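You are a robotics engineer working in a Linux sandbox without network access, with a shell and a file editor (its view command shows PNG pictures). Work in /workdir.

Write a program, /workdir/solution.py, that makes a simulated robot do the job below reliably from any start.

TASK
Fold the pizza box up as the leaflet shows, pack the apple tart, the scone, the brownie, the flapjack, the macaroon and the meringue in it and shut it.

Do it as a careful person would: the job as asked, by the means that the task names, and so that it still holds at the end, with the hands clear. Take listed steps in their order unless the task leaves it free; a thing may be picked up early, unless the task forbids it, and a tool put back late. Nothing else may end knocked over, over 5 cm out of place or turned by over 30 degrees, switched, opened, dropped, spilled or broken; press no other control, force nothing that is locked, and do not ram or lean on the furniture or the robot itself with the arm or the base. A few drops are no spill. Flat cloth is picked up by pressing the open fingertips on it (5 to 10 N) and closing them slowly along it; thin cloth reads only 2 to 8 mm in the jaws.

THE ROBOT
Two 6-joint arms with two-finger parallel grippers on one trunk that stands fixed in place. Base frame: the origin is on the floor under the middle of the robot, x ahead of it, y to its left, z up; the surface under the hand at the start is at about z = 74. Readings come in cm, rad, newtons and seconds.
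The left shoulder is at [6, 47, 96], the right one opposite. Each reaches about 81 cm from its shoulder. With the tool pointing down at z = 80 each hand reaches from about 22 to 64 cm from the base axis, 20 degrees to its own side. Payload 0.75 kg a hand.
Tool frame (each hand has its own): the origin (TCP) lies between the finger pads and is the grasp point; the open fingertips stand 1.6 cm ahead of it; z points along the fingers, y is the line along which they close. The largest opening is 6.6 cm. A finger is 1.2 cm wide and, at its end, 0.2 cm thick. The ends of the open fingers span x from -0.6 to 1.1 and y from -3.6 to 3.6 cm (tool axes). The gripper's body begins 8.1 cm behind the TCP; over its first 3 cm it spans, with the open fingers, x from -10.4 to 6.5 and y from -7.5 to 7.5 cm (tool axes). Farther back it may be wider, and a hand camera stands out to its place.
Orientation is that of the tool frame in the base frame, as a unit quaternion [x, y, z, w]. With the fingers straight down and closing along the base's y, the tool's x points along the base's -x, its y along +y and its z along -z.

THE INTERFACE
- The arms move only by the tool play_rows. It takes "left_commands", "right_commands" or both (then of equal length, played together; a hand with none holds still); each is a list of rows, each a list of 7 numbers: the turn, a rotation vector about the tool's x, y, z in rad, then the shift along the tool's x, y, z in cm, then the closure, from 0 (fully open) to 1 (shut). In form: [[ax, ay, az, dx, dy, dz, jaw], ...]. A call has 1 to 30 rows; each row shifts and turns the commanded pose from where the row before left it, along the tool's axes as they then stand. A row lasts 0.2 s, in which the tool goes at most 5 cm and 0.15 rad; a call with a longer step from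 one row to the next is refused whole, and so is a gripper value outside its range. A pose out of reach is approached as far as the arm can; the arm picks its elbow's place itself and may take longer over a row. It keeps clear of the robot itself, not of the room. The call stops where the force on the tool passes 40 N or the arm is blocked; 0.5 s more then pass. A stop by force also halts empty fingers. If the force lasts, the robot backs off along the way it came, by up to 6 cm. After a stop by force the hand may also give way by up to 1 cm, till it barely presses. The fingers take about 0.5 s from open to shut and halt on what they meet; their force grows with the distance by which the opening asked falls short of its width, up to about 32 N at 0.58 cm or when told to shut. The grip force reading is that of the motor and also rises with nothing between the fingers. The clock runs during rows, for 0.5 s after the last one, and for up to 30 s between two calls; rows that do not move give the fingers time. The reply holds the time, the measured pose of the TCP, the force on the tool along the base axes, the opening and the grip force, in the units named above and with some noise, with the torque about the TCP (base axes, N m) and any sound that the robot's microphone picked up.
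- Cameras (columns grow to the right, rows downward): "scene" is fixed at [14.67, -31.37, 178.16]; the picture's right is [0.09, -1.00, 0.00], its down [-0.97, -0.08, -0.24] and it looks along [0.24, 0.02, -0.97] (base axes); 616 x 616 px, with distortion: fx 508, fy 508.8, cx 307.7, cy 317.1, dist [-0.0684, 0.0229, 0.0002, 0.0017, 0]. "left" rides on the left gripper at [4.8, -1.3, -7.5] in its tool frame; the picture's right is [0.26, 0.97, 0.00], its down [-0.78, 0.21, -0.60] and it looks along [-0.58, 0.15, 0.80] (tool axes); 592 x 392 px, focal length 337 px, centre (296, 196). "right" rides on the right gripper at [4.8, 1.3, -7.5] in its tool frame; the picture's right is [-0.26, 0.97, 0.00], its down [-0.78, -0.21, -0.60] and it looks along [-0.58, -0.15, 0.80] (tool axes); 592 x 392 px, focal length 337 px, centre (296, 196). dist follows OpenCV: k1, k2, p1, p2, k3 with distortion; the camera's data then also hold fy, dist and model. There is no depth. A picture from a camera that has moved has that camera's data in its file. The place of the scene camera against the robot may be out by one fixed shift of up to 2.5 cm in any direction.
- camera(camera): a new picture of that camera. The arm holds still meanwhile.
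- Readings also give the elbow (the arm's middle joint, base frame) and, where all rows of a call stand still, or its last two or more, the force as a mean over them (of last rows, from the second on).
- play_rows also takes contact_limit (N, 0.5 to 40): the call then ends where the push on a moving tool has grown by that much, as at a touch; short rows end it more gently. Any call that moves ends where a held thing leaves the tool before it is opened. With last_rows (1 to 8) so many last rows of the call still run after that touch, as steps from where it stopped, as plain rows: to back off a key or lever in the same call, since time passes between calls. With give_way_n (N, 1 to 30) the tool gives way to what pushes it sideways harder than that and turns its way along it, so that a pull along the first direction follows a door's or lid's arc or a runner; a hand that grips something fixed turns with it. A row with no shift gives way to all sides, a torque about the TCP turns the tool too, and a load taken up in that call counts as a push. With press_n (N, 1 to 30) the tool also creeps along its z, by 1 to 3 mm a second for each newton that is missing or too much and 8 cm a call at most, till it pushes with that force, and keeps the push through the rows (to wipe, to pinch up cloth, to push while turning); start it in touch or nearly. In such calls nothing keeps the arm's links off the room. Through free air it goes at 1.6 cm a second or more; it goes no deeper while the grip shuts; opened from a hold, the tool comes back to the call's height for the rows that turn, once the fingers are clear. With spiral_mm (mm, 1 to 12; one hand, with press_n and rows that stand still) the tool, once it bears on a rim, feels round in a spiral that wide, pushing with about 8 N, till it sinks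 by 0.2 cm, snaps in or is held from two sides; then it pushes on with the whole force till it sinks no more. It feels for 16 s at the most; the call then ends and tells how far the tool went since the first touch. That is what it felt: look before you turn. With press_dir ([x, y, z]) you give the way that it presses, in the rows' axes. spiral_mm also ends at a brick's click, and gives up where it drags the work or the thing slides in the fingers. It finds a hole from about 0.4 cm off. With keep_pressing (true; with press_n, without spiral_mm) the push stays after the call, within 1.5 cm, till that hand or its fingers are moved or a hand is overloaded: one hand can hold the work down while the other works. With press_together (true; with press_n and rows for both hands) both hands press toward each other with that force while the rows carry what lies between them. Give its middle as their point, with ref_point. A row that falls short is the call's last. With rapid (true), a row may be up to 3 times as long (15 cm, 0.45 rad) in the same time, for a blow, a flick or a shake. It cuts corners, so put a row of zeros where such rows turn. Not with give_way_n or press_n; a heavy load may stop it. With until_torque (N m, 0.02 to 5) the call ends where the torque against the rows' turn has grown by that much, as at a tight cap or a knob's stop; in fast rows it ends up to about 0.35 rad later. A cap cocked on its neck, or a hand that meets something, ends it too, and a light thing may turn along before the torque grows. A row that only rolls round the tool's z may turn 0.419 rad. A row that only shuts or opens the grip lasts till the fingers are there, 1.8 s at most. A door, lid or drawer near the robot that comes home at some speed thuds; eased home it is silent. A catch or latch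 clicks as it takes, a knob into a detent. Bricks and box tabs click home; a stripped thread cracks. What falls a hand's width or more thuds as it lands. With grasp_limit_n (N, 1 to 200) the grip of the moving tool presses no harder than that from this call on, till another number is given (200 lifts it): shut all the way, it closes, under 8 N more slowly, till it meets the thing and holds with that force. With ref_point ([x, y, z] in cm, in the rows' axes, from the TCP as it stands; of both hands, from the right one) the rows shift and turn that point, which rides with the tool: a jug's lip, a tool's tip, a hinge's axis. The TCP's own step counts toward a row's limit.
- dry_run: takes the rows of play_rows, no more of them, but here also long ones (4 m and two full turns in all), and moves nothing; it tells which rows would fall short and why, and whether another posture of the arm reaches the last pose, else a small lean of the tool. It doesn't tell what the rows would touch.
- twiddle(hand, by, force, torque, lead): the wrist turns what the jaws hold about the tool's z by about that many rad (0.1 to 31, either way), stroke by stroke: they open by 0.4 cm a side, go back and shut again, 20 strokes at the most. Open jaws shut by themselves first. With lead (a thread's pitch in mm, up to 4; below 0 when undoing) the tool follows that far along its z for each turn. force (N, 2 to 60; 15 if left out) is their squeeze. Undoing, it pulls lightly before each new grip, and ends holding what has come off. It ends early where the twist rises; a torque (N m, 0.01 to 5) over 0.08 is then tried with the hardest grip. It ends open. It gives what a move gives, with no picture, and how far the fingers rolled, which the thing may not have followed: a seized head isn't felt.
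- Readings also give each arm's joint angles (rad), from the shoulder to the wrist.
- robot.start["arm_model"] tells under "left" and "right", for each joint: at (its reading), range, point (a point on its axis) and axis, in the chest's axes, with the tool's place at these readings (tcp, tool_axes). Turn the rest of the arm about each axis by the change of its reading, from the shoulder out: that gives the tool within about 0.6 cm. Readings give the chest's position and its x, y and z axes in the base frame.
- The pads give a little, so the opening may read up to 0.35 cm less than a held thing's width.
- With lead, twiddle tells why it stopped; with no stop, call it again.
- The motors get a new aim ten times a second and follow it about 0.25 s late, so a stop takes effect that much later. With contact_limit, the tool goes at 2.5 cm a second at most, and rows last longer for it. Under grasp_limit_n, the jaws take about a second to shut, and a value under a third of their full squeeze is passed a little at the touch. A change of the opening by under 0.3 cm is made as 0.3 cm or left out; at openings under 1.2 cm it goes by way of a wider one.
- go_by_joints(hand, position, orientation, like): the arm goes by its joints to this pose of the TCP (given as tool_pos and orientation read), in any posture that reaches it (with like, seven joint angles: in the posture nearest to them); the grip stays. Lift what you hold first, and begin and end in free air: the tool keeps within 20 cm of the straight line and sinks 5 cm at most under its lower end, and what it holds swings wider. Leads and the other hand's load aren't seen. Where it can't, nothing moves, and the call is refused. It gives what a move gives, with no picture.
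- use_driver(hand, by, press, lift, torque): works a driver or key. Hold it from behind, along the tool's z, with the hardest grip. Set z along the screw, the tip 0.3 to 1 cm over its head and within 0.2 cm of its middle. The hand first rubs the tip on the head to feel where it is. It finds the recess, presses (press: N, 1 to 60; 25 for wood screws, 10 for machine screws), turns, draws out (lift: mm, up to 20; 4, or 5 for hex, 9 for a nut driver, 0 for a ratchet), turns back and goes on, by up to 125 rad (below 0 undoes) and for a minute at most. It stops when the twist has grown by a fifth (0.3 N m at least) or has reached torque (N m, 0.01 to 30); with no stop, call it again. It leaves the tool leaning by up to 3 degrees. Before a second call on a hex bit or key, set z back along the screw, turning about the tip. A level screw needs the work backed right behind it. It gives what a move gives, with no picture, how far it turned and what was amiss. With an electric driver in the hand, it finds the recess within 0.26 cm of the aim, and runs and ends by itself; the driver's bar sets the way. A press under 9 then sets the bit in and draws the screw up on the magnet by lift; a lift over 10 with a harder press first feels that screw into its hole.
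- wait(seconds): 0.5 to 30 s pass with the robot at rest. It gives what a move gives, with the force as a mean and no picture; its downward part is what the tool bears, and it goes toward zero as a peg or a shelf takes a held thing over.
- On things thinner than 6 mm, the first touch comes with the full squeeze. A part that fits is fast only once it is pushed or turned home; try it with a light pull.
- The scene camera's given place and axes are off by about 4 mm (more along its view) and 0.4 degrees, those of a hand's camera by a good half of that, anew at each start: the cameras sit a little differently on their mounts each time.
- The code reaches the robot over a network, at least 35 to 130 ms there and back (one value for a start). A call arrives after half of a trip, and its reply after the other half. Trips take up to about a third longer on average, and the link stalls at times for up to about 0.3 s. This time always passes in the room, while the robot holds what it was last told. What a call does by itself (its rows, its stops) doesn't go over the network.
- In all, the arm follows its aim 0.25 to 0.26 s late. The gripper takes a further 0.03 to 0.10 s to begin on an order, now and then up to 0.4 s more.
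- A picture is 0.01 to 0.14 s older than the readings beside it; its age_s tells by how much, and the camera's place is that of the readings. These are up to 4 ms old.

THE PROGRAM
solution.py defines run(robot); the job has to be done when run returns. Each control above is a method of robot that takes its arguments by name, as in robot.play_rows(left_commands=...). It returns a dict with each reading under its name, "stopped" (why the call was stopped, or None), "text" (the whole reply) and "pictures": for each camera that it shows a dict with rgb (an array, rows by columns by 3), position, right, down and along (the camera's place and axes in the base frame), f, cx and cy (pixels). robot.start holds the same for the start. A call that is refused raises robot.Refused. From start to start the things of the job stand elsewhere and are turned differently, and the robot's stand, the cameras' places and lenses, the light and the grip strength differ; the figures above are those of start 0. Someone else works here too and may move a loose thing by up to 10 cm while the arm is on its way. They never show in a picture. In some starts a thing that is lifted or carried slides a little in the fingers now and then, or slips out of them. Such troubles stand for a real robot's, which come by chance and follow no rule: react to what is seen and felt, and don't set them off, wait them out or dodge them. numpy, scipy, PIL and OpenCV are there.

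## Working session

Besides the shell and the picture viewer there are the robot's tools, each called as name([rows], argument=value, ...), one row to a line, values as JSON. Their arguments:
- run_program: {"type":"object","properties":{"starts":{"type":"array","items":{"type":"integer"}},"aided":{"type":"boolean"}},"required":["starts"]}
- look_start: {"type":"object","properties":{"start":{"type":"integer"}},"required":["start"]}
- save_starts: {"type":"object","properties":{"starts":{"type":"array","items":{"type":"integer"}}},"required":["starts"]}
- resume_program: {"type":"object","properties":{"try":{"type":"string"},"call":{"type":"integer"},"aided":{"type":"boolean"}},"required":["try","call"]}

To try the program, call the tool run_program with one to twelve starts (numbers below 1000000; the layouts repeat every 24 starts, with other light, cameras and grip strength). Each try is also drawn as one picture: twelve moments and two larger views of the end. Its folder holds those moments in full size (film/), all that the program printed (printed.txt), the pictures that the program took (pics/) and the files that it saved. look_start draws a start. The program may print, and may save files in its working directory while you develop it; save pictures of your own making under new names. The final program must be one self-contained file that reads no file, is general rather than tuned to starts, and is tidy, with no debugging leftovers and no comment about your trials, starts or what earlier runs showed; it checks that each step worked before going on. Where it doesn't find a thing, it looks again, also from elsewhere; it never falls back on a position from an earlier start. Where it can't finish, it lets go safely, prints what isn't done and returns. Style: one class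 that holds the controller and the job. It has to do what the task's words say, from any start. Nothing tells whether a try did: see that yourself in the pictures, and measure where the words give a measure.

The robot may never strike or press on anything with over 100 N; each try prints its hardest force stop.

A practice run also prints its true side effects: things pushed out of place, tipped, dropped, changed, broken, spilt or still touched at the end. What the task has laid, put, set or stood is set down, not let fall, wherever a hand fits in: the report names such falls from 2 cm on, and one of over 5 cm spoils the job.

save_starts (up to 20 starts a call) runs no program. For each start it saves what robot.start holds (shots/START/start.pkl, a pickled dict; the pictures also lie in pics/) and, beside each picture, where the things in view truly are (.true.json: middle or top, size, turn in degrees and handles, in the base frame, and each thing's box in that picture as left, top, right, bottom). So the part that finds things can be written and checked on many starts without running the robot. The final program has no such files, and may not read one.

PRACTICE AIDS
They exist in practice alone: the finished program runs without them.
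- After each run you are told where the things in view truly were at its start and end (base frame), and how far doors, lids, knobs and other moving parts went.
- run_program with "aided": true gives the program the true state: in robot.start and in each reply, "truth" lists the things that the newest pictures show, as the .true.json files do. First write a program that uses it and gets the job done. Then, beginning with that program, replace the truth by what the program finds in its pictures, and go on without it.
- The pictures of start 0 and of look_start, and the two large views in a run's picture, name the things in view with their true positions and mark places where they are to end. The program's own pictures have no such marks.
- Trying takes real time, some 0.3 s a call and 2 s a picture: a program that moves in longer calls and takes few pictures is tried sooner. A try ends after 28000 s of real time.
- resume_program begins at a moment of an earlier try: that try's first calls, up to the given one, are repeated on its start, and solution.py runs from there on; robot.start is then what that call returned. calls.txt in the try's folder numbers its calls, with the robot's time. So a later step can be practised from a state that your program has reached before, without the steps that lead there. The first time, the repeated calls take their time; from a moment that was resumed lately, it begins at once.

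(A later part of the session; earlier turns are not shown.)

```bash
cd /workdir; ls; ls src tmp dev; wc -l src/*.py tmp/pack.py tmp/lid.py tmp/tuck.py; cat build.py
```

```text
build.py
dev
pics
runs
shots
solution.py
src
start0
tmp
dev:
V.py
kin.py
lg.sh
lib0.py
lib1.py
mont.py
vis0.py

src:
a_head.py
b_ctrl.py
c_job.py
d_pack.py
dev.py
e_see.py

tmp:
H.py
L.py
a.png
c_job_old2.py
c_job_old3.py
e.py
id.py
leaf.png
lid.py
m.png
m0.png
m1.png
m2.png
m3.png
pack.py
ref.npy
src_old1
src_old2
t.py
tuck.py
v.png
  253 src/a_head.py
  130 src/b_ctrl.py
  261 src/c_job.py
   59 src/d_pack.py
   68 src/dev.py
   98 src/e_see.py
   21 tmp/pack.py
   62 tmp/lid.py
   62 tmp/tuck.py
 1014 total
"""build.py experiment.py [run_dir mark]"""
import sys,glob,base64,pickle
src=''.join(open(f).read() for f in sorted(glob.glob('/workdir/src/[a-z]_*.py')))
if sys.argv[1]=='final':
    src+=open('/workdir/src/run.py').read()
else:
    st=None
    if len(sys.argv)>2:
        raw=open(glob.glob(f'/workdir/runs/{sys.argv[2]}*/mark_{sys.argv[3]}.pkl')[0],'rb').read(); st=base64.b64encode(raw).decode()
        print('resume call',pickle.loads(raw)[0])
    src+=open('/workdir/src/dev.py').read()+f'STATE={st!r}\n'+open(sys.argv[1]).read()
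open('/workdir/solution.py','w').write(src); compile(src,'solution.py','exec')
```

```bash
cd /workdir; cat src/a_head.py src/b_ctrl.py
```

```text
"""Folds a pizza box from its flat blank, packs six pastries in it and shuts it."""
import math
from typing import NamedTuple

import cv2
import numpy as np
from scipy import ndimage
from scipy.spatial.transform import Rotation

TABLE = 74.0
CARD = 0.3
WALL_TOP = 0.67
OPEN = 6.6              # widest opening of the jaws
TIP = 1.6               # the fingertips stand this far ahead of the TCP
X, Y, UP = np.eye(3)
DOWN = np.diag([-1.0, 1.0, -1.0])

UPPER_ARM, FOREARM, HAND, ELBOW_OFFSET = 30.594, 30.0, 19.97, 0.1974
JOINT_RANGE = np.array([[-3.054, 3.054], [-1.815, 1.222], [0.035, 3.107],
                        [-3.054, 3.054], [-1.833, 2.199], [-3.054, 3.054]])
JOINT_LAG = np.array([1.5, 11.0, 7.0, 3.0, 3.0, 3.5]) * 1e-3    # rad by which friction holds each joint back
JOINT_GIVE = np.array([11.0, 3.2, 5.2, 12.0, 5.5, 15.0]) * 1e-3  # rad by which each yields to 1 N m
FLANGE = np.array([[0.0, 0, 1], [0, 1, 0], [-1, 0, 0]])


def vec(*values):
    return np.array(values, float)


def unit(v):
    return v / np.linalg.norm(v)


def sind(degrees):
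    return math.sin(math.radians(degrees))


def cosd(degrees):
    return math.cos(math.radians(degrees))


def spin(rotation_vector):
    return cv2.Rodrigues(np.asarray(rotation_vector, float))[0]


def turn(axis, degrees):
    return spin(axis * math.radians(degrees))


def rotvec(matrix):
    return Rotation.from_matrix(matrix).as_rotvec()


def wrap(degrees, period=360):
    return (degrees + period / 2) % period - period / 2


def heading(v):
    return math.degrees(math.atan2(v[1], v[0]))


def mirror(hand):
    return 1 if hand == "right" else -1


def shoulder(hand):
    return vec(6, -47 * mirror(hand), 96)


def forward_kinematics(q, hand):
    m, pitch = mirror(hand), q[1] + q[2] - math.pi / 2
    waist = spin(UP * m * q[0])
    wrist = shoulder(hand) + waist @ vec(UPPER_ARM * math.sin(q[1] + ELBOW_OFFSET) + FOREARM * math.cos(pitch), 0,
                                         UPPER_ARM * math.cos(q[1] + ELBOW_OFFSET) - FOREARM * math.sin(pitch))
    axes = waist @ spin(Y * pitch) @ spin(X * m * q[3]) @ spin(Y * q[4]) @ spin(X * m * q[5]) @ FLANGE
    return wrist + HAND * axes[:, 2], axes


def inverse_kinematics(place, axes, hand, near=None):
    """Joint angles for a tool pose, nearest to `near`; None where the wrist is out of reach."""
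    m, wrist = mirror(hand), place - HAND * axes[:, 2] - shoulder(hand)
    waist, radius, span = math.atan2(wrist[1], wrist[0]), math.hypot(*wrist[:2]), np.linalg.norm(wrist)
    if not 2 < span < UPPER_ARM + FOREARM - 1e-3:
        return None
    lean = math.atan2(radius, wrist[2]) - math.acos((UPPER_ARM ** 2 + span ** 2 - FOREARM ** 2) / (2 * UPPER_ARM * span))
    pitch = math.atan2(UPPER_ARM * math.cos(lean) - wrist[2], radius - UPPER_ARM * math.sin(lean))
    rest = (spin(UP * waist) @ spin(Y * pitch)).T @ axes @ FLANGE.T
    q = vec(m * waist, lean - ELBOW_OFFSET, pitch - lean + ELBOW_OFFSET + math.pi / 2,
            m * math.atan2(rest[1, 0], -rest[2, 0]), math.acos(np.clip(rest[0, 0], -1, 1)),
            m * math.atan2(rest[0, 1], rest[0, 2]))
    if near is None:
        return q
    postures = [q, q * vec(1, 1, 1, 1, -1, 1) + vec(0, 0, 0, math.pi, 0, math.pi)]
    for posture in postures:
        posture[[3, 5]] += 2 * math.pi * np.round((near - posture)[[3, 5]] / (2 * math.pi))
    return min(postures, key=lambda posture: np.abs(posture - near).sum())


def joint_margin(q):
    return -1.0 if q is None else float(np.minimum(q - JOINT_RANGE[:, 0], JOINT_RANGE[:, 1] - q).min())


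def gravity_sag(q):
    """How far the shoulder and the elbow come to rest below their command."""
    pitch = q[1] + q[2] - math.pi / 2
    from_elbow = FOREARM * math.cos(pitch) + 10 * math.cos(pitch + q[4])
    return vec(0, 4.5e-4 * (UPPER_ARM * math.sin(q[1] + ELBOW_OFFSET) + from_elbow), 2e-4 * from_elbow, 0, 0, 0)


def joint_strain(q, hand, push):
    """How far the joints yield when the fingertips push with this force (N)."""
    def work(angles):
        place, axes = forward_kinematics(angles, hand)
        return (place + TIP * axes[:, 2]) @ push / 100

    if not push.any():
        return np.zeros(6)
    return JOINT_GIVE * vec(*((work(q + 1e-4 * one) - work(q)) / 1e-4 for one in np.eye(6)))


def aim(place, axes, opening=None, push=0.0):
    """A waypoint: the pose of the TCP, the opening (None keeps it) and the fingertips' push (a number: downward)."""
    return place, axes, opening, -UP * push if np.isscalar(push) else push


class Panel(NamedTuple):
    """A part of the flat blank, in the box's frame: x to its right side, y toward the lid."""
    parent: str
    crease: tuple       # a point on the crease by which it hangs on its parent
    out: float          # the heading from that crease across the panel
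    outline: tuple

    @property
    def width(self):
        return float(((np.array(self.outline) - self.crease) @ vec(cosd(self.out), sind(self.out))).max())


def across(parent, *half):
    """A panel that spans the blank's middle line, from the right half of its outline."""
    return Panel(parent, (0, half[0][1]), math.copysign(90, half[-1][1] - half[0][1]),
                 (*half, *((-x, y) for x, y in half[::-1])))


def pair(name, parent, crease, out, *outline):
    """A panel of the right half and its mirror image."""
    return {f"{side} {name}": Panel(parent.format(side), (sign * crease[0], crease[1]), 90 + sign * (out - 90),
                                    tuple((sign * x, y) for x, y in outline)) for side, sign in (("right", 1), ("left", -1))}


PANELS = {
    "base": across(None, (9.65, -10.17), (9.65, 10.16)),
    **pair("side", "base", (9.65, 0), 0, (9.65, -9.82), (14.65, -9.82), (14.65, 9.82), (9.65, 9.82)),
    **pair("front ear", "{} side", (9.65, -9.82), -90,
           (9.8, -9.82), (14.65, -9.82), (14.65, -13.5), (14.2, -14.9), (13.4, -15.7), (9.8, -15.7)),
    **pair("back ear", "{} side", (9.65, 9.82), 90,
           (9.8, 9.82), (14.65, 9.82), (14.65, 13.2), (14.2, 14.6), (13.4, 15.4), (9.8, 15.4)),
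    "front wall": across("base", (9.6, -10.17), (9.6, -15.17)),
    "wall top": across("front wall", (9.5, -15.17), (9.5, -15.84)),
    "inner wall": across("wall top", (9.3, -15.84), (9.3, -20.75)),
    "back wall": across("base", (9.6, 10.16), (9.6, 15.23)),
    "lid": across("back wall", (9.24, 15.23), (9.24, 34.6)),
    **pair("wing", "lid", (9.24, 26.5), 0,
           (9.24, 15.6), (11.1, 16.7), (12.4, 18.2), (13.4, 20.1), (13.4, 31.9), (9.24, 33.5)),
    "flap": across("lid", (8.9, 34.6), (7.6, 38.7)),
}


def panel_frames(angles):
    """For each panel the turn and the shift that take it from the flat blank to its folded place."""
    frames = {"base": (np.eye(3), np.zeros(3))}
    for name, (parent, crease, out, _) in list(PANELS.items())[1:]:
        hinge, fold = vec(*crease, CARD / 2), turn(vec(sind(out), -cosd(out), 0), angles[name])
        axes, shift = frames[parent]
        frames[name] = axes @ fold, shift + axes @ (hinge - fold @ hinge)
    return frames


def panel_edges(outline):
    """The start, the end and the outward normal of each edge of an outline."""
    corners = np.array([(*corner, 0) for corner in outline], float)
    ends = np.roll(corners, -1, axis=0)
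    normals = np.cross(ends - corners, UP) / np.linalg.norm(ends - corners, axis=1, keepdims=True)
    return corners, ends, normals * np.sign(np.sum(normals * (corners - corners.mean(0)), axis=1, keepdims=True))


def rim_points(spacing=0.5):
    """Points along the edges of all panels: the panel's number, the place and the outward normal of each."""
    points = [(number, start + (end - start) * part, normal) for number, panel in enumerate(PANELS.values())
              for start, end, normal in zip(*panel_edges(panel.outline))
              for count in [math.ceil(np.linalg.norm(end - start) / spacing)] for part in (np.arange(count) + 0.5) / count]
    return tuple(np.array(column) for column in zip(*points))


EDGES = {name: panel_edges(panel.outline) for name, panel in PANELS.items()}
RIM_PANEL, RIM_PLACE, RIM_NORMAL = rim_points()


def pinhole(picture):
    """The picture without its lens's distortion, as the logarithm of each colour."""
    f, centre = picture["f"], vec(picture["cx"], picture["cy"])
    rgb = np.ascontiguousarray(picture["rgb"], np.float32)
    if "dist" in picture:
        lens, plain = (np.array([[f, 0, centre[0]], [0, fy, centre[1]], [0, 0, 1]]) for fy in (picture["fy"], f))
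        rgb = cv2.undistort(rgb, lens, np.array(picture["dist"], float), None, plain)
    axes = np.column_stack([unit(np.array(picture[name], float)) for name in ("right", "down", "along")])
    return View(np.log(cv2.GaussianBlur(rgb, (0, 0), 0.8) + 6), np.array(picture["position"], float), axes, f, centre)


class View(NamedTuple):
    colours: np.ndarray
    place: np.ndarray
    axes: np.ndarray
    f: float
    centre: np.ndarray

    def pixels(self, points):
        local = (points - self.place) @ self.axes
        return self.centre + self.f * local[..., :2] / np.maximum(local[..., 2:], 0.5)

    def rays(self, pixels):
        rays = np.concatenate([(pixels - self.centre) / self.f, np.ones_like(pixels[..., :1])], axis=-1) @ self.axes.T
        return rays / np.linalg.norm(rays, axis=-1, keepdims=True)

    def seen_from(self, axes, origin):
        """The same view with the camera's place given in another frame."""
        return self._replace(place=(self.place - origin) @ axes, axes=axes.T @ self.axes)


def sample(image, pixels):
    pixels = pixels.astype(np.float32)
    return cv2.remap(image, pixels[..., 0], pixels[..., 1], cv2.INTER_LINEAR, borderValue=[math.nan] * 4)


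class Pastry(NamedTuple):
    spot: np.ndarray
    round: bool
    length: float
    width: float
    yaw: float

    def distance(self, point):
        """How far a point lies from the pastry's rim, seen from above."""
        local = np.abs(turn(UP, -self.yaw) @ (point - self.spot))[:2]
        if self.round:
            return float(np.linalg.norm(local)) - self.width / 2
        return float(np.linalg.norm(np.maximum(local - (self.length / 2, self.width / 2), 0)))


class Unfinished(Exception):
    """A step of the job could not be done."""


class PizzaBoxJob:

    # ---------------------------------------------------------------- the arms

    def start_arms(self):
        self.reading = self.robot.start
        self.closure = {"left": 0.0, "right": 0.0}
        self.drag = {hand: np.zeros(6) for hand in self.closure}     # which way each joint last moved
        self.goal, self.command, self.was = {}, {}, {hand: self.joints(hand) for hand in self.closure}
        for hand in self.closure:
            self.rebase(hand)

    def pose(self, hand="right"):
        return (np.array(self.reading[hand + "_tool_pos"], float),
                Rotation.from_quat(self.reading[hand + "_orientation"]).as_matrix())

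    def joints(self, hand="right"):
        return np.delete(np.array(self.reading[hand + "_joint angles"], float), 2)

    def opening(self, hand="right"):
        return self.reading[hand + "_opening"]

    def force(self, hand="right"):
        return np.array(self.reading.get(hand + "_mean force", self.reading[hand + "_wrist_force"]), float)

    def solve(self, place, axes, hand, near=None):
        q = inverse_kinematics(place, axes, hand, near)
        if q is None:
            raise Unfinished("a place is out of the arm's reach")
        return q

    def command_for(self, q, hand):
        """The pose to command so that the soft joints come to rest at q."""
        return forward_kinematics(q - gravity_sag(q) + JOINT_LAG * self.drag[hand], hand)

    def rebase(self, hand):
        """Takes a free hand's measured pose as the start of its next move."""
        q = self.joints(hand)
        exact = inverse_kinematics(*self.pose(hand), hand, q)
        q = q if exact is None else exact
        told = inverse_kinematics(*self.command[hand], hand, q) if hand in self.command else None
        if told is not None:
            stood = np.abs(q - self.was[hand]) < 0.006
            self.drag[hand] = np.where(stood, np.clip((told + gravity_sag(q) - q) / JOINT_LAG, -1, 1), self.drag[hand])
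        self.goal[hand] = (*self.pose(hand), np.zeros(3))
        self.command[hand] = self.command_for(q, hand)

    def feel(self, hand="right"):
        """Takes a pressing hand's measured pose and push as the start of its next move.

        Returns by how much the joints' command lies beyond what these two explain."""
        q, push = self.solve(*self.pose(hand), hand, self.joints(hand)), -self.force(hand)
        self.goal[hand] = (*self.pose(hand), push)
        return self.solve(*self.command[hand], hand, q) - q - joint_strain(q, hand, push)

    def move(self, *waypoints, hand="right", step=3.0, swing=6.5, loaded=False, bias=None, **options):
        """Goes through the waypoints by at most step cm and swing degrees a row; tells whether nothing stopped it.

        A loaded hand goes on from where it was told to be, a free one from where it is."""
        if not loaded:
            self.rebase(hand)
        (place, axes, push), sent, closure = self.goal[hand], self.command[hand], self.closure[hand]
        self.was[hand] = self.joints(hand)
        q = self.solve(place, axes, hand, self.was[hand])
        strained = q + joint_strain(q, hand, push)
        rows, states = [], []
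        for to_place, to_axes, opening, to_push in waypoints:
            to_closure = closure if opening is None else float(np.clip(1 - opening / OPEN, 0, 1))
            twist = rotvec(axes.T @ to_axes)
            count = math.ceil(max(np.linalg.norm(to_place - place) / step, math.degrees(np.linalg.norm(twist)) / swing,
                                  np.linalg.norm(to_push - push) / 8, 0.5) - 1e-6)
            for part in np.arange(1, count + 1) / count:
                goal = place + (to_place - place) * part, axes @ spin(twist * part), push + (to_push - push) * part
                q, before = self.solve(*goal[:2], hand, q), strained
                strained = q + joint_strain(q, hand, goal[2])
                self.drag[hand] = np.clip(self.drag[hand] + (strained - before) / 0.003, -1, 1)
                command = self.command_for(strained, hand) if bias is None else forward_kinematics(strained + bias, hand)
                jaw = closure + (to_closure - closure) * part
                roll, way = rotvec(sent[1].T @ command[1]), command[0] - sent[0]
                pieces = math.ceil(max(np.linalg.norm(roll) / 0.148, np.linalg.norm(way) / 4.9, 1))
                for _ in range(pieces):
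                    rows.append([float(v) for v in (*(roll / pieces), *(sent[1].T @ way / pieces), jaw)])
                    sent = sent[0] + way / pieces, sent[1] @ spin(roll / pieces)
                    states.append((goal, sent, jaw, self.drag[hand]))
            place, axes, push, closure = to_place, to_axes, to_push, to_closure
        for first in range(0, len(rows), 30):
            batch = rows[first:first + 30]
            self.reading = self.robot.play_rows(**{hand + "_commands": batch}, **options)
            self.goal[hand], self.command[hand], self.closure[hand], self.drag[hand] = states[first + len(batch) - 1]
            if self.reading["stopped"] or "out of reach" in self.reading["text"]:
                self.goal[hand], self.command[hand] = (*self.pose(hand), np.zeros(3)), self.pose(hand)
                self.drag[hand] = np.clip(gravity_sag(self.joints(hand)) / JOINT_LAG, -1, 1)
                if self.closure[hand] < 1:
                    self.closure[hand] = float(np.clip(1 - self.opening(hand) / OPEN, 0, 1))
                return False
        return True

    def settle(self, place, axes, hand="right", opening=None, within=0.15, **options):
        """Goes to a pose in free air and corrects what the joints fall short by."""
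        for _ in range(3):
            self.move(aim(place, axes, opening), hand=hand, **options)
            now, now_axes = self.pose(hand)
            tips = now + TIP * now_axes[:, 2] - place - TIP * axes[:, 2]
            if np.linalg.norm(tips) < within and np.linalg.norm(rotvec(now_axes.T @ axes)) < 0.015:
                return

    def shift(self, by, hand="right", opening=None, **options):
        place, axes = self.goal[hand][:2] if options.get("loaded") else self.pose(hand)
        return self.move(aim(place + by, axes, opening), hand=hand, **options)

    def grip(self, opening, hand="right", **options):
        place, axes, push = self.goal[hand]
        return self.move(aim(place, axes, opening, push), hand=hand, loaded=True, **options)

    def pause(self, seconds):
        self.reading = self.robot.wait(seconds=seconds)

    def travel(self, place, axes, hand="right", opening=None, floor=9.5):
        """Goes to a pose through the air, by the joints, with the TCP at least floor cm over the table."""
        now, now_axes = self.pose(hand)
        start, end = (vec(*p[:2], max(p[2], TABLE + floor)) for p in (now, place))
        first, last = self.solve(start, now_axes, hand, self.joints(hand)), self.solve(end, axes, hand)
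        way = [aim(start, now_axes)] if start[2] > now[2] + 0.1 else []
        count = math.ceil(max(np.abs(last - first).max() / 0.11, np.linalg.norm(end - start) / 3.5, 1))
        for part in np.arange(1, count + 1) / count:
            on_way, way_axes = forward_kinematics(first + (last - first) * part, hand)
            on_way[2] = max(on_way[2], TABLE + floor)
            way.append(aim(on_way, way_axes, opening))
        if end[2] > place[2]:
            way.append(aim(place, axes, opening))
        return self.move(*way, hand=hand, step=4.0, swing=7.5)
```

```bash
cd /workdir; cat src/c_job.py src/d_pack.py
```

```text
    def __init__(self, robot):
        self.robot = robot
        self.start_arms()

    # ---------------------------------------------------------------- folding

    def at(self, x, y, z=0.0):
        return self.centre + turn(UP, self.yaw) @ vec(x, y, z)

    def crease(self, name):
        """A point of a flap's crease on the table, the way out along the flat flap, and the flap's width."""
        (x, y), out, width = PANELS[name].crease, PANELS[name].out, PANELS[name].width
        self.origin = vec(x, y, 0)
        return self.at(x, y), turn(UP, self.yaw + out) @ X, width

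    def stance(self, hinge, out, least, most):
        """The hand's axes across a crease that keep the joints off their limits while it rolls from least to most.

        Also tells which finger is the outer one, how far the tip's corner hangs down and how far the roll can go."""
        axis, best = np.cross(out, UP), None
        for lean in (0, 8, -8, 16, -16, 24, -24):
            for outer in (1, -1):
                axes = turn(out, lean) @ np.column_stack([np.cross(UP, outer * out), outer * out, -UP])
                q, worst, reached = None, 0.25, least
                for roll in np.linspace(least, most, 16):
                    rolled = turn(axis, roll) @ axes
                    q = inverse_kinematics(hinge + 2 * rolled[:, 1] * outer - 0.5 * rolled[:, 2], rolled, "right", q)
                    if joint_margin(q) < 0.08:
                        break
                    worst, reached = min(worst, joint_margin(q), abs(q[4]) - 0.08), roll
                score = reached / 50 + worst - abs(lean) * 1e-3
                if best is None or score > best[0]:
                    best = score, axes, outer, max(0.6 * axes[2, 0], -1.1 * axes[2, 0]), reached
        return best[1:]

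    def finger_aim(self, tip, axes, finger, opening, push=0.0, closing=None):
        """The waypoint that puts one fingertip (or with 0 their middle) at tip."""
        return aim(tip - axes @ vec(0, finger * opening / 2, TIP), axes, opening if closing is None else closing, push)

    def persist(self, *waypoints, **options):
        """A loaded move that goes on where it is cut short only because the card has shifted in the jaws."""
        if self.move(*waypoints, loaded=True, **options):
            return True
        if "left the tool" not in (self.reading["stopped"] or ""):
            return False
        place, axes = self.pose()
        gaps = [np.linalg.norm(w[0] - place) + 5 * np.linalg.norm(rotvec(axes.T @ w[1])) for w in waypoints]
        return self.move(*waypoints[int(np.argmin(gaps)):], loaded=True, **options)

    def pivot(self, out, finger, push, roll=0.0, opening=None, closing=None, slide=0.0, gain=0.7, rate=2.5, back=0.0, **options):
        """Rolls the hand and changes its opening about a fingertip that presses with the given push.

        With closing the jaws are told to close without the hand making up for it."""
        bias, now = self.feel(), self.opening()
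        place, axes, felt = self.goal["right"]
        tip, to = place + axes @ vec(0, finger * now / 2, TIP - back), now if opening is None else opening
        count, way = math.ceil(max(abs(roll) / rate, abs(to - now) / 0.4, 1)), []
        for part in np.arange(1, count + 1) / count:
            rolled = turn(np.cross(out, UP), roll * part) @ axes
            goal = self.finger_aim(tip + out * slide * part + back * rolled[:, 2], rolled, finger,
                                   now + (to - now) * part, felt + (push - felt) * gain * min(1, 2 * part))
            way.append(aim(*goal[:2], closing if opening is None else goal[2], goal[3]))
        return self.move(*way, way[-1], way[-1], loaded=True, bias=bias, swing=8, **options)

    def bearing(self, out):
        """Where the table's push on the fingertips acts: from -0.5 at the inner tip to 0.5 at the outer one."""
        force, moment = self.force(), np.array(self.reading["right_moment"])
        return (100 * moment @ np.cross(out, UP) - TIP * force @ out) / max(force[2], 5.0) / self.opening()

    def prise(self, name, angle):
        """Raises a flat or low flap: one fingertip pins the card behind the crease, the other lifts the flap's edge."""
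        hinge, out, width = self.crease(name)
        axes, outer, heel, most = self.stance(hinge, out, -8, 48)
        reach = width * cosd(angle)
        wide, axes = min(OPEN, reach + 1.9), turn(np.cross(out, UP), -7) @ axes

        def grasp(fold):
            press, pinch = np.interp(fold, (16, 40, 70), (28, 21, 16)), np.interp(fold + angle, (14, 24, 36, 56), (19, 15, 10, 6))
            return -press * (UP + 0.42 * out), float(pinch)

        above = self.finger_aim(hinge + out * (reach + 0.7) + UP * (heel + 0.8), axes, outer, wide)
        self.travel(above[0] + UP * (1 + width * sind(angle)), axes, opening=wide)
        self.settle(*above[:2])
        self.shift(-0.7 * UP, step=0.5)
        for _ in range(4):
            if self.force()[2] > 2.5:
                break
            self.pivot(out, outer, -5 * UP, gain=1)
        self.tell('touch')
        self.pivot(out, outer, -3 * UP - 2.5 * out, slide=-1.0, gain=1)
        self.tell('slid')
        push, pinch = grasp(angle)
        self.pivot(out, outer, push, gain=0.85, roll=1.5)
        for _ in range(14):
            if self.bearing(out) < 0.25:
                break
            self.pivot(out, outer, push, roll=0.7)
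        self.tell(f'level {math.degrees(math.asin(outer*self.pose()[1][2,1])):.1f} b {self.bearing(out):.2f}')
        self.pivot(out, -outer, push, closing=reach - 0.3, grasp_limit_n=7)
        self.pivot(out, -outer, push, closing=self.opening() - 0.8, grasp_limit_n=pinch)
        self.tell(f'pinch b {self.bearing(out):.2f}')
        rolled = -2
        while rolled < most - 1 and (self.reading["right_gripper_force"] > 2.5 or angle > 18) and self.opening() > 2.5:
            roll = min(np.interp(rolled + angle, (0, 8, 25), (1.5, 3, 6)), most - rolled)
            rolled += roll
            push, pinch = grasp(angle + 1.25 * rolled)
            self.pivot(out, -outer, push, roll=roll, closing=self.opening() - 0.8, grasp_limit_n=pinch)
            self.tell(f'rolled {rolled:.0f}')
        self.pivot(out, -outer, -8 * UP, closing=min(OPEN, self.opening() + 0.8))
        self.pivot(out, -outer, -8 * UP, roll=min(0, 6 - rolled), opening=OPEN, rate=7, grasp_limit_n=200)
        self.shift(0.4 * out + UP * (2.5 + width * sind(angle + 20)), step=1.5)
        self.tell('off')

    def fold_over(self, name, angle, to, lean=40, hold=2, flat=False):
        """Folds a half-raised flap by closing the jaws on it, with one fingertip pinning the card behind its crease."""
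        hinge, out, width = self.crease(name)
        axes, outer, heel, lean = self.stance(hinge, out, -3, lean)
        overhang = max(width * cosd(angle), 0) + CARD / 2
        inset = min(OPEN - 0.6 - overhang, width + 0.3)

        def gap(fold, roll):
            if fold < 90 + roll:
                return width * cosd(fold - roll) + CARD / 2 * (sind(fold - roll) - sind(roll)) + inset * cosd(roll)
            return (inset * sind(fold) + CARD / 2 * (1 + cosd(fold))) / sind(fold - roll)

        while width * cosd(to - lean) + inset * cosd(lean) < 0.45:
            to -= 1
        tip = hinge - inset * out + UP * (CARD + heel)
        above = self.finger_aim(tip + UP * (width * sind(angle) + 0.8), axes, -outer, OPEN)
        self.travel(above[0] + UP, axes, opening=OPEN)
        self.settle(*above[:2])
        self.move(self.finger_aim(tip + 0.4 * UP, axes, -outer, OPEN), self.finger_aim(tip, axes, -outer, OPEN, 5), step=0.8)
        push = -18 * UP - 3 * out
        self.pivot(out, -outer, push, gain=0.9)
        self.tell(f'down inset {inset:.1f} to {to} lean {lean:.0f}')
        upright, rolled = min(to, 90 + lean), 0.0
        for part in (0.33, 0.67, 1):
            fold = angle + (upright - angle) * part
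            self.pivot(out, -outer, push, roll=lean * part - rolled, opening=min(OPEN, gap(fold, lean * part)), rate=5,
                       grasp_limit_n=20)
            rolled = lean * part
            self.tell(f'fold {fold:.0f}')
        self.pivot(out, -outer, push, opening=gap(to, lean) - 0.05)
        self.tell(f'fold {to:.0f}')
        if flat:
            for _ in range(2):
                self.pivot(out, outer, -14 * UP, roll=-lean / 2, rate=5)
                self.tell('flat')
            self.pivot(out, outer, -14 * UP)
            self.pause(hold)
            self.tell('flat')
            self.pivot(out, outer, -4 * UP)
            place, axes = self.pose()
            self.move(aim(place + UP * 1.5 + out * 0.3, axes), aim(place + UP * 3 + out * 1.3, axes), aim(place + UP * 6 + out * 2.5, axes), step=1.0)
            self.tell('off')
            return
        self.pause(hold)
        self.pivot(out, -outer, push / 2, roll=-lean / 2, opening=min(OPEN, inset + 2.2), rate=7, grasp_limit_n=200)
        self.pivot(out, -outer, push / 3, roll=-lean / 2, opening=OPEN, rate=7)
        self.shift(UP * (width + 1.5), step=1.5)
        self.tell('off')

    def take_flap(self, name, angle, along):
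        """Grips a standing flap by its faces; returns the pose of the hand."""
        hinge, out, width = self.crease(name)
        hinge = hinge + turn(UP, self.yaw) @ Y * along
        axes, outer, heel, _ = self.stance(hinge, out, angle - 90, 0)
        rolled = turn(np.cross(out, UP), angle - 90)
        above, astride = (self.finger_aim(hinge + rolled @ UP * radius, rolled @ axes, 0, 4) for radius in (width + 1, width - 2.1))
        self.travel(*above[:2], opening=2.6)
        self.move(aim(*astride[:2]), step=1.5)
        self.tell('astride')
        self.grip(0, grasp_limit_n=200)
        self.tell('gripped')
        return astride[:2]

    def carry(self, name, angle, x, y, yaw):
        """Slides the box to a place by one of its standing sides."""
        place, axes = self.take_flap(name, angle, along=4.0)
        change, goal, way = wrap(yaw - self.yaw), vec(x, y, TABLE), []
        for part in np.linspace(0, 1, 5)[1:]:
            turned = turn(UP, change * part)
            way.append(aim(self.centre + (goal - self.centre) * part + turned @ (place - self.centre), turned @ axes, 0))
        self.persist(*way, step=1.0, swing=2.5)
        self.tell('carried')
        self.move(aim(*way[-1][:2], 2.6), aim(*way[-1][:2], 2.6), aim(way[-1][0] + 5 * UP, way[-1][1]), loaded=True, step=1.5)
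        self.tell('off')

    def fold_ear(self, name, angle, to, hold=10):
        """Takes an ear by its faces and swings it in about its upright crease."""
        side, end = (1 if "right" in name else -1), (1 if "back" in name else -1)
        self.origin = vec(9.65 * side, 9.82 * end, 0)
        lean = self.angles["right side" if side > 0 else "left side"]
        box = turn(UP, self.yaw)
        up = box @ vec(side * cosd(lean), 0, sind(lean))
        hinge, along = self.at(9.65 * side, 9.82 * end, CARD / 2), box @ Y * end

        def holding(fold, opening, finger, height=2.9, push=0.0):
            reach = turn(up, fold * side * end) @ along
            axes = np.column_stack([finger * reach, np.cross(-up, finger * reach), -up])
            return self.finger_aim(hinge + reach * (4.9 - 0.25 * finger) + up * height, axes, 0, opening, push)

        def margin(finger):
            return min(joint_margin(inverse_kinematics(*holding(f, 0, finger)[:2], "right", near)) for f in folds
                       for near in [inverse_kinematics(*holding((angle + to) / 2, 0, finger)[:2], "right")])

        folds = np.linspace(angle, to, 24)
        finger = max((1, -1), key=margin)
        print('   finger', finger, margin(1), margin(-1))
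        self.travel(*holding(angle, 3, finger, 6)[:2], opening=3)
        self.move(holding(angle, 3, finger), step=1.5)
        self.tell('astride')
        self.grip(0, grasp_limit_n=200)
        self.tell('gripped')
        for chunk in np.array_split(folds[1:], 4):
            self.persist(*(holding(f, 0, finger, push=5.0) for f in chunk))
            self.tell(f'ear {chunk[-1]:.0f}')
        self.pause(hold)
        rest = 0.65 * (to - 14)
        self.persist(*(holding(f, 0, finger) for f in np.linspace(to, rest, 10)[1:]))
        self.tell('back')
        self.move(holding(rest, 2.5, finger), holding(rest, 2.5, finger), holding(rest, 2.5, finger, 6.5), loaded=True, step=1.5)
        self.tell('off')

    def roll_in(self, wall, hook):
        """Rolls the inner wall over the ears: a fingertip leans on it till they give way, the other finger backs the front wall."""
        hinge, out, _ = self.crease("front wall")
        axes, outer, heel, _ = self.stance(hinge, out, -3, 3)

        def way(angle):
            return out * cosd(angle) + UP * sind(angle)

        def leading(wall, slope, opening=OPEN, clear=0.0):
            tip = (hinge + UP * (CARD / 2 + heel) + 5.0 * way(wall) + WALL_TOP * way(wall + 9)
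                   + 3.9 * way(slope) + (CARD / 2 + clear) * way(slope - 90))
            return self.finger_aim(tip, axes, -outer, opening)

        def fingertip(finger):
            place, now_axes = self.pose()
            return place + now_axes @ vec(0, finger * self.opening() / 2, TIP)

        above = leading(wall, wall + hook, clear=1.0)
        self.travel(above[0] + 2 * UP, axes, opening=OPEN, floor=11.5)
        self.settle(*above[:2])
        self.move(leading(wall, wall + hook), leading(wall + 3, 155), leading(62, 170), leading(76, 187), leading(84, 197, 5.2),
                  leading(90, 203, 4.0), step=0.5, loaded=True, grasp_limit_n=10)
        self.tell('led')
        level = fingertip(-outer)[2]
        for _ in range(40):
            self.pivot(out, -outer, -29 * UP, closing=self.opening() - 0.6)
            self.pause(8)
            self.tell('lean')
            if fingertip(-outer)[2] < level - 1.5:
                break
        backing = fingertip(outer)
        for opening, height in ((2.6, 2.2), (2.0, 1.7), (1.4, 1.3), (0.9, 1.2)):
            self.persist(self.finger_aim(vec(*backing[:2], TABLE + height + heel), axes, outer, opening, closing=opening - 0.4), step=0.4, grasp_limit_n=20)
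            self.tell(f'close {opening}')
        self.grip(0, grasp_limit_n=200)
        self.tell('pinch')

    # ---------------------------------------------------------------- packing

    def grasp_axes(self, jaw, tilt):
        """The hand's axes with the jaws closing along the heading jaw and the fingers tilted about that line."""
        return turn(UP, jaw - 90) @ turn(Y, -tilt) @ DOWN

    def grasp_place(self, spot, axes, floor=0.0):
        """The TCP's place for a pastry at spot, with the fingertips' lowest corner just over the floor."""
        corner = max(0.6 * axes[2, 0], -1.1 * axes[2, 0]) - TIP * axes[2, 2]
        height = corner + 0.45
        ahead = (height - 1.2) / -axes[2, 2]
        return vec(*(spot - ahead * axes[:, 2] - 0.25 * axes[:, 0])[:2], TABLE + floor + height)

    def reachable(self, place, axes, hand):
        """Whether the arm gets there, and 7 cm higher, without being stretched out or near a joint's stop."""
        postures = [inverse_kinematics(place + UP * up, axes, hand) for up in (0, 7)]
        return all(joint_margin(q) > 0.1 and q[2] > 0.42 and q[4] > 0.15 for q in postures)

    def best_grasp(self, pastry, others, hand, steepest):
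        """The cheapest (cost, jaw heading, tilt, width) with room for the fingers, or None."""
        if pastry.round:
            ways = [(jaw, pastry.width) for jaw in range(-180, 180, 15)]
        else:
            ways = [(pastry.yaw + quarter, pastry.width if quarter % 180 else pastry.length) for quarter in (0, 90, 180, 270)]
        radial, found = heading(pastry.spot - shoulder(hand)), []
        for jaw, width in ways:
            fingers = [pastry.spot + side * turn(UP, jaw) @ X * min(OPEN, width + 2) / 2 for side in (-1, 1)]
            room = min([other.distance(finger) for other in others for finger in fingers] + [2.0])
            for tilt in range(0, steepest + 1, 3):
                axes = self.grasp_axes(jaw, tilt)
                if self.reachable(self.grasp_place(pastry.spot, axes), axes, hand):
                    cost = tilt + 20 * (2 - room) ** 2 + abs(wrap(jaw - 90 - radial)) / 15 + 12 * (width > 5)
                    found.append((cost, jaw, tilt, width))
                    break
        return min(found, default=None)

    def pick(self, pastry, hand, grasp):
        _, jaw, tilt, width = grasp
        axes, wide = self.grasp_axes(jaw, tilt), min(OPEN, width + 2)
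        place = self.grasp_place(pastry.spot, axes)
        self.travel(place + 6 * UP, axes, hand, opening=wide, floor=9)
        self.settle(place + 3 * UP, axes, hand)
        self.move(aim(place, axes), hand=hand, step=1.0)
        self.tell('astride', hand)
        self.grip(0, hand, grasp_limit_n=3)
        self.tell('gripped', hand)
        return self.pose(hand)[0] - place

    def set_down(self, spot, axes, hand, floor, clear, offset):
        place = self.grasp_place(spot, axes, floor) + UP * offset[2]
        self.travel(place + UP * clear, axes, hand, floor=place[2] + clear - TABLE)
        self.tell('over', hand)
        self.move(aim(place + UP, axes), hand=hand, step=1.5)
        self.move(aim(place, axes), hand=hand, step=0.4)
        self.tell('down', hand)
        self.grip(min(OPEN, self.opening(hand) + 1.1), hand)
        self.shift(UP * max(clear, 5), hand, step=1.5)
        self.tell('up', hand)
```

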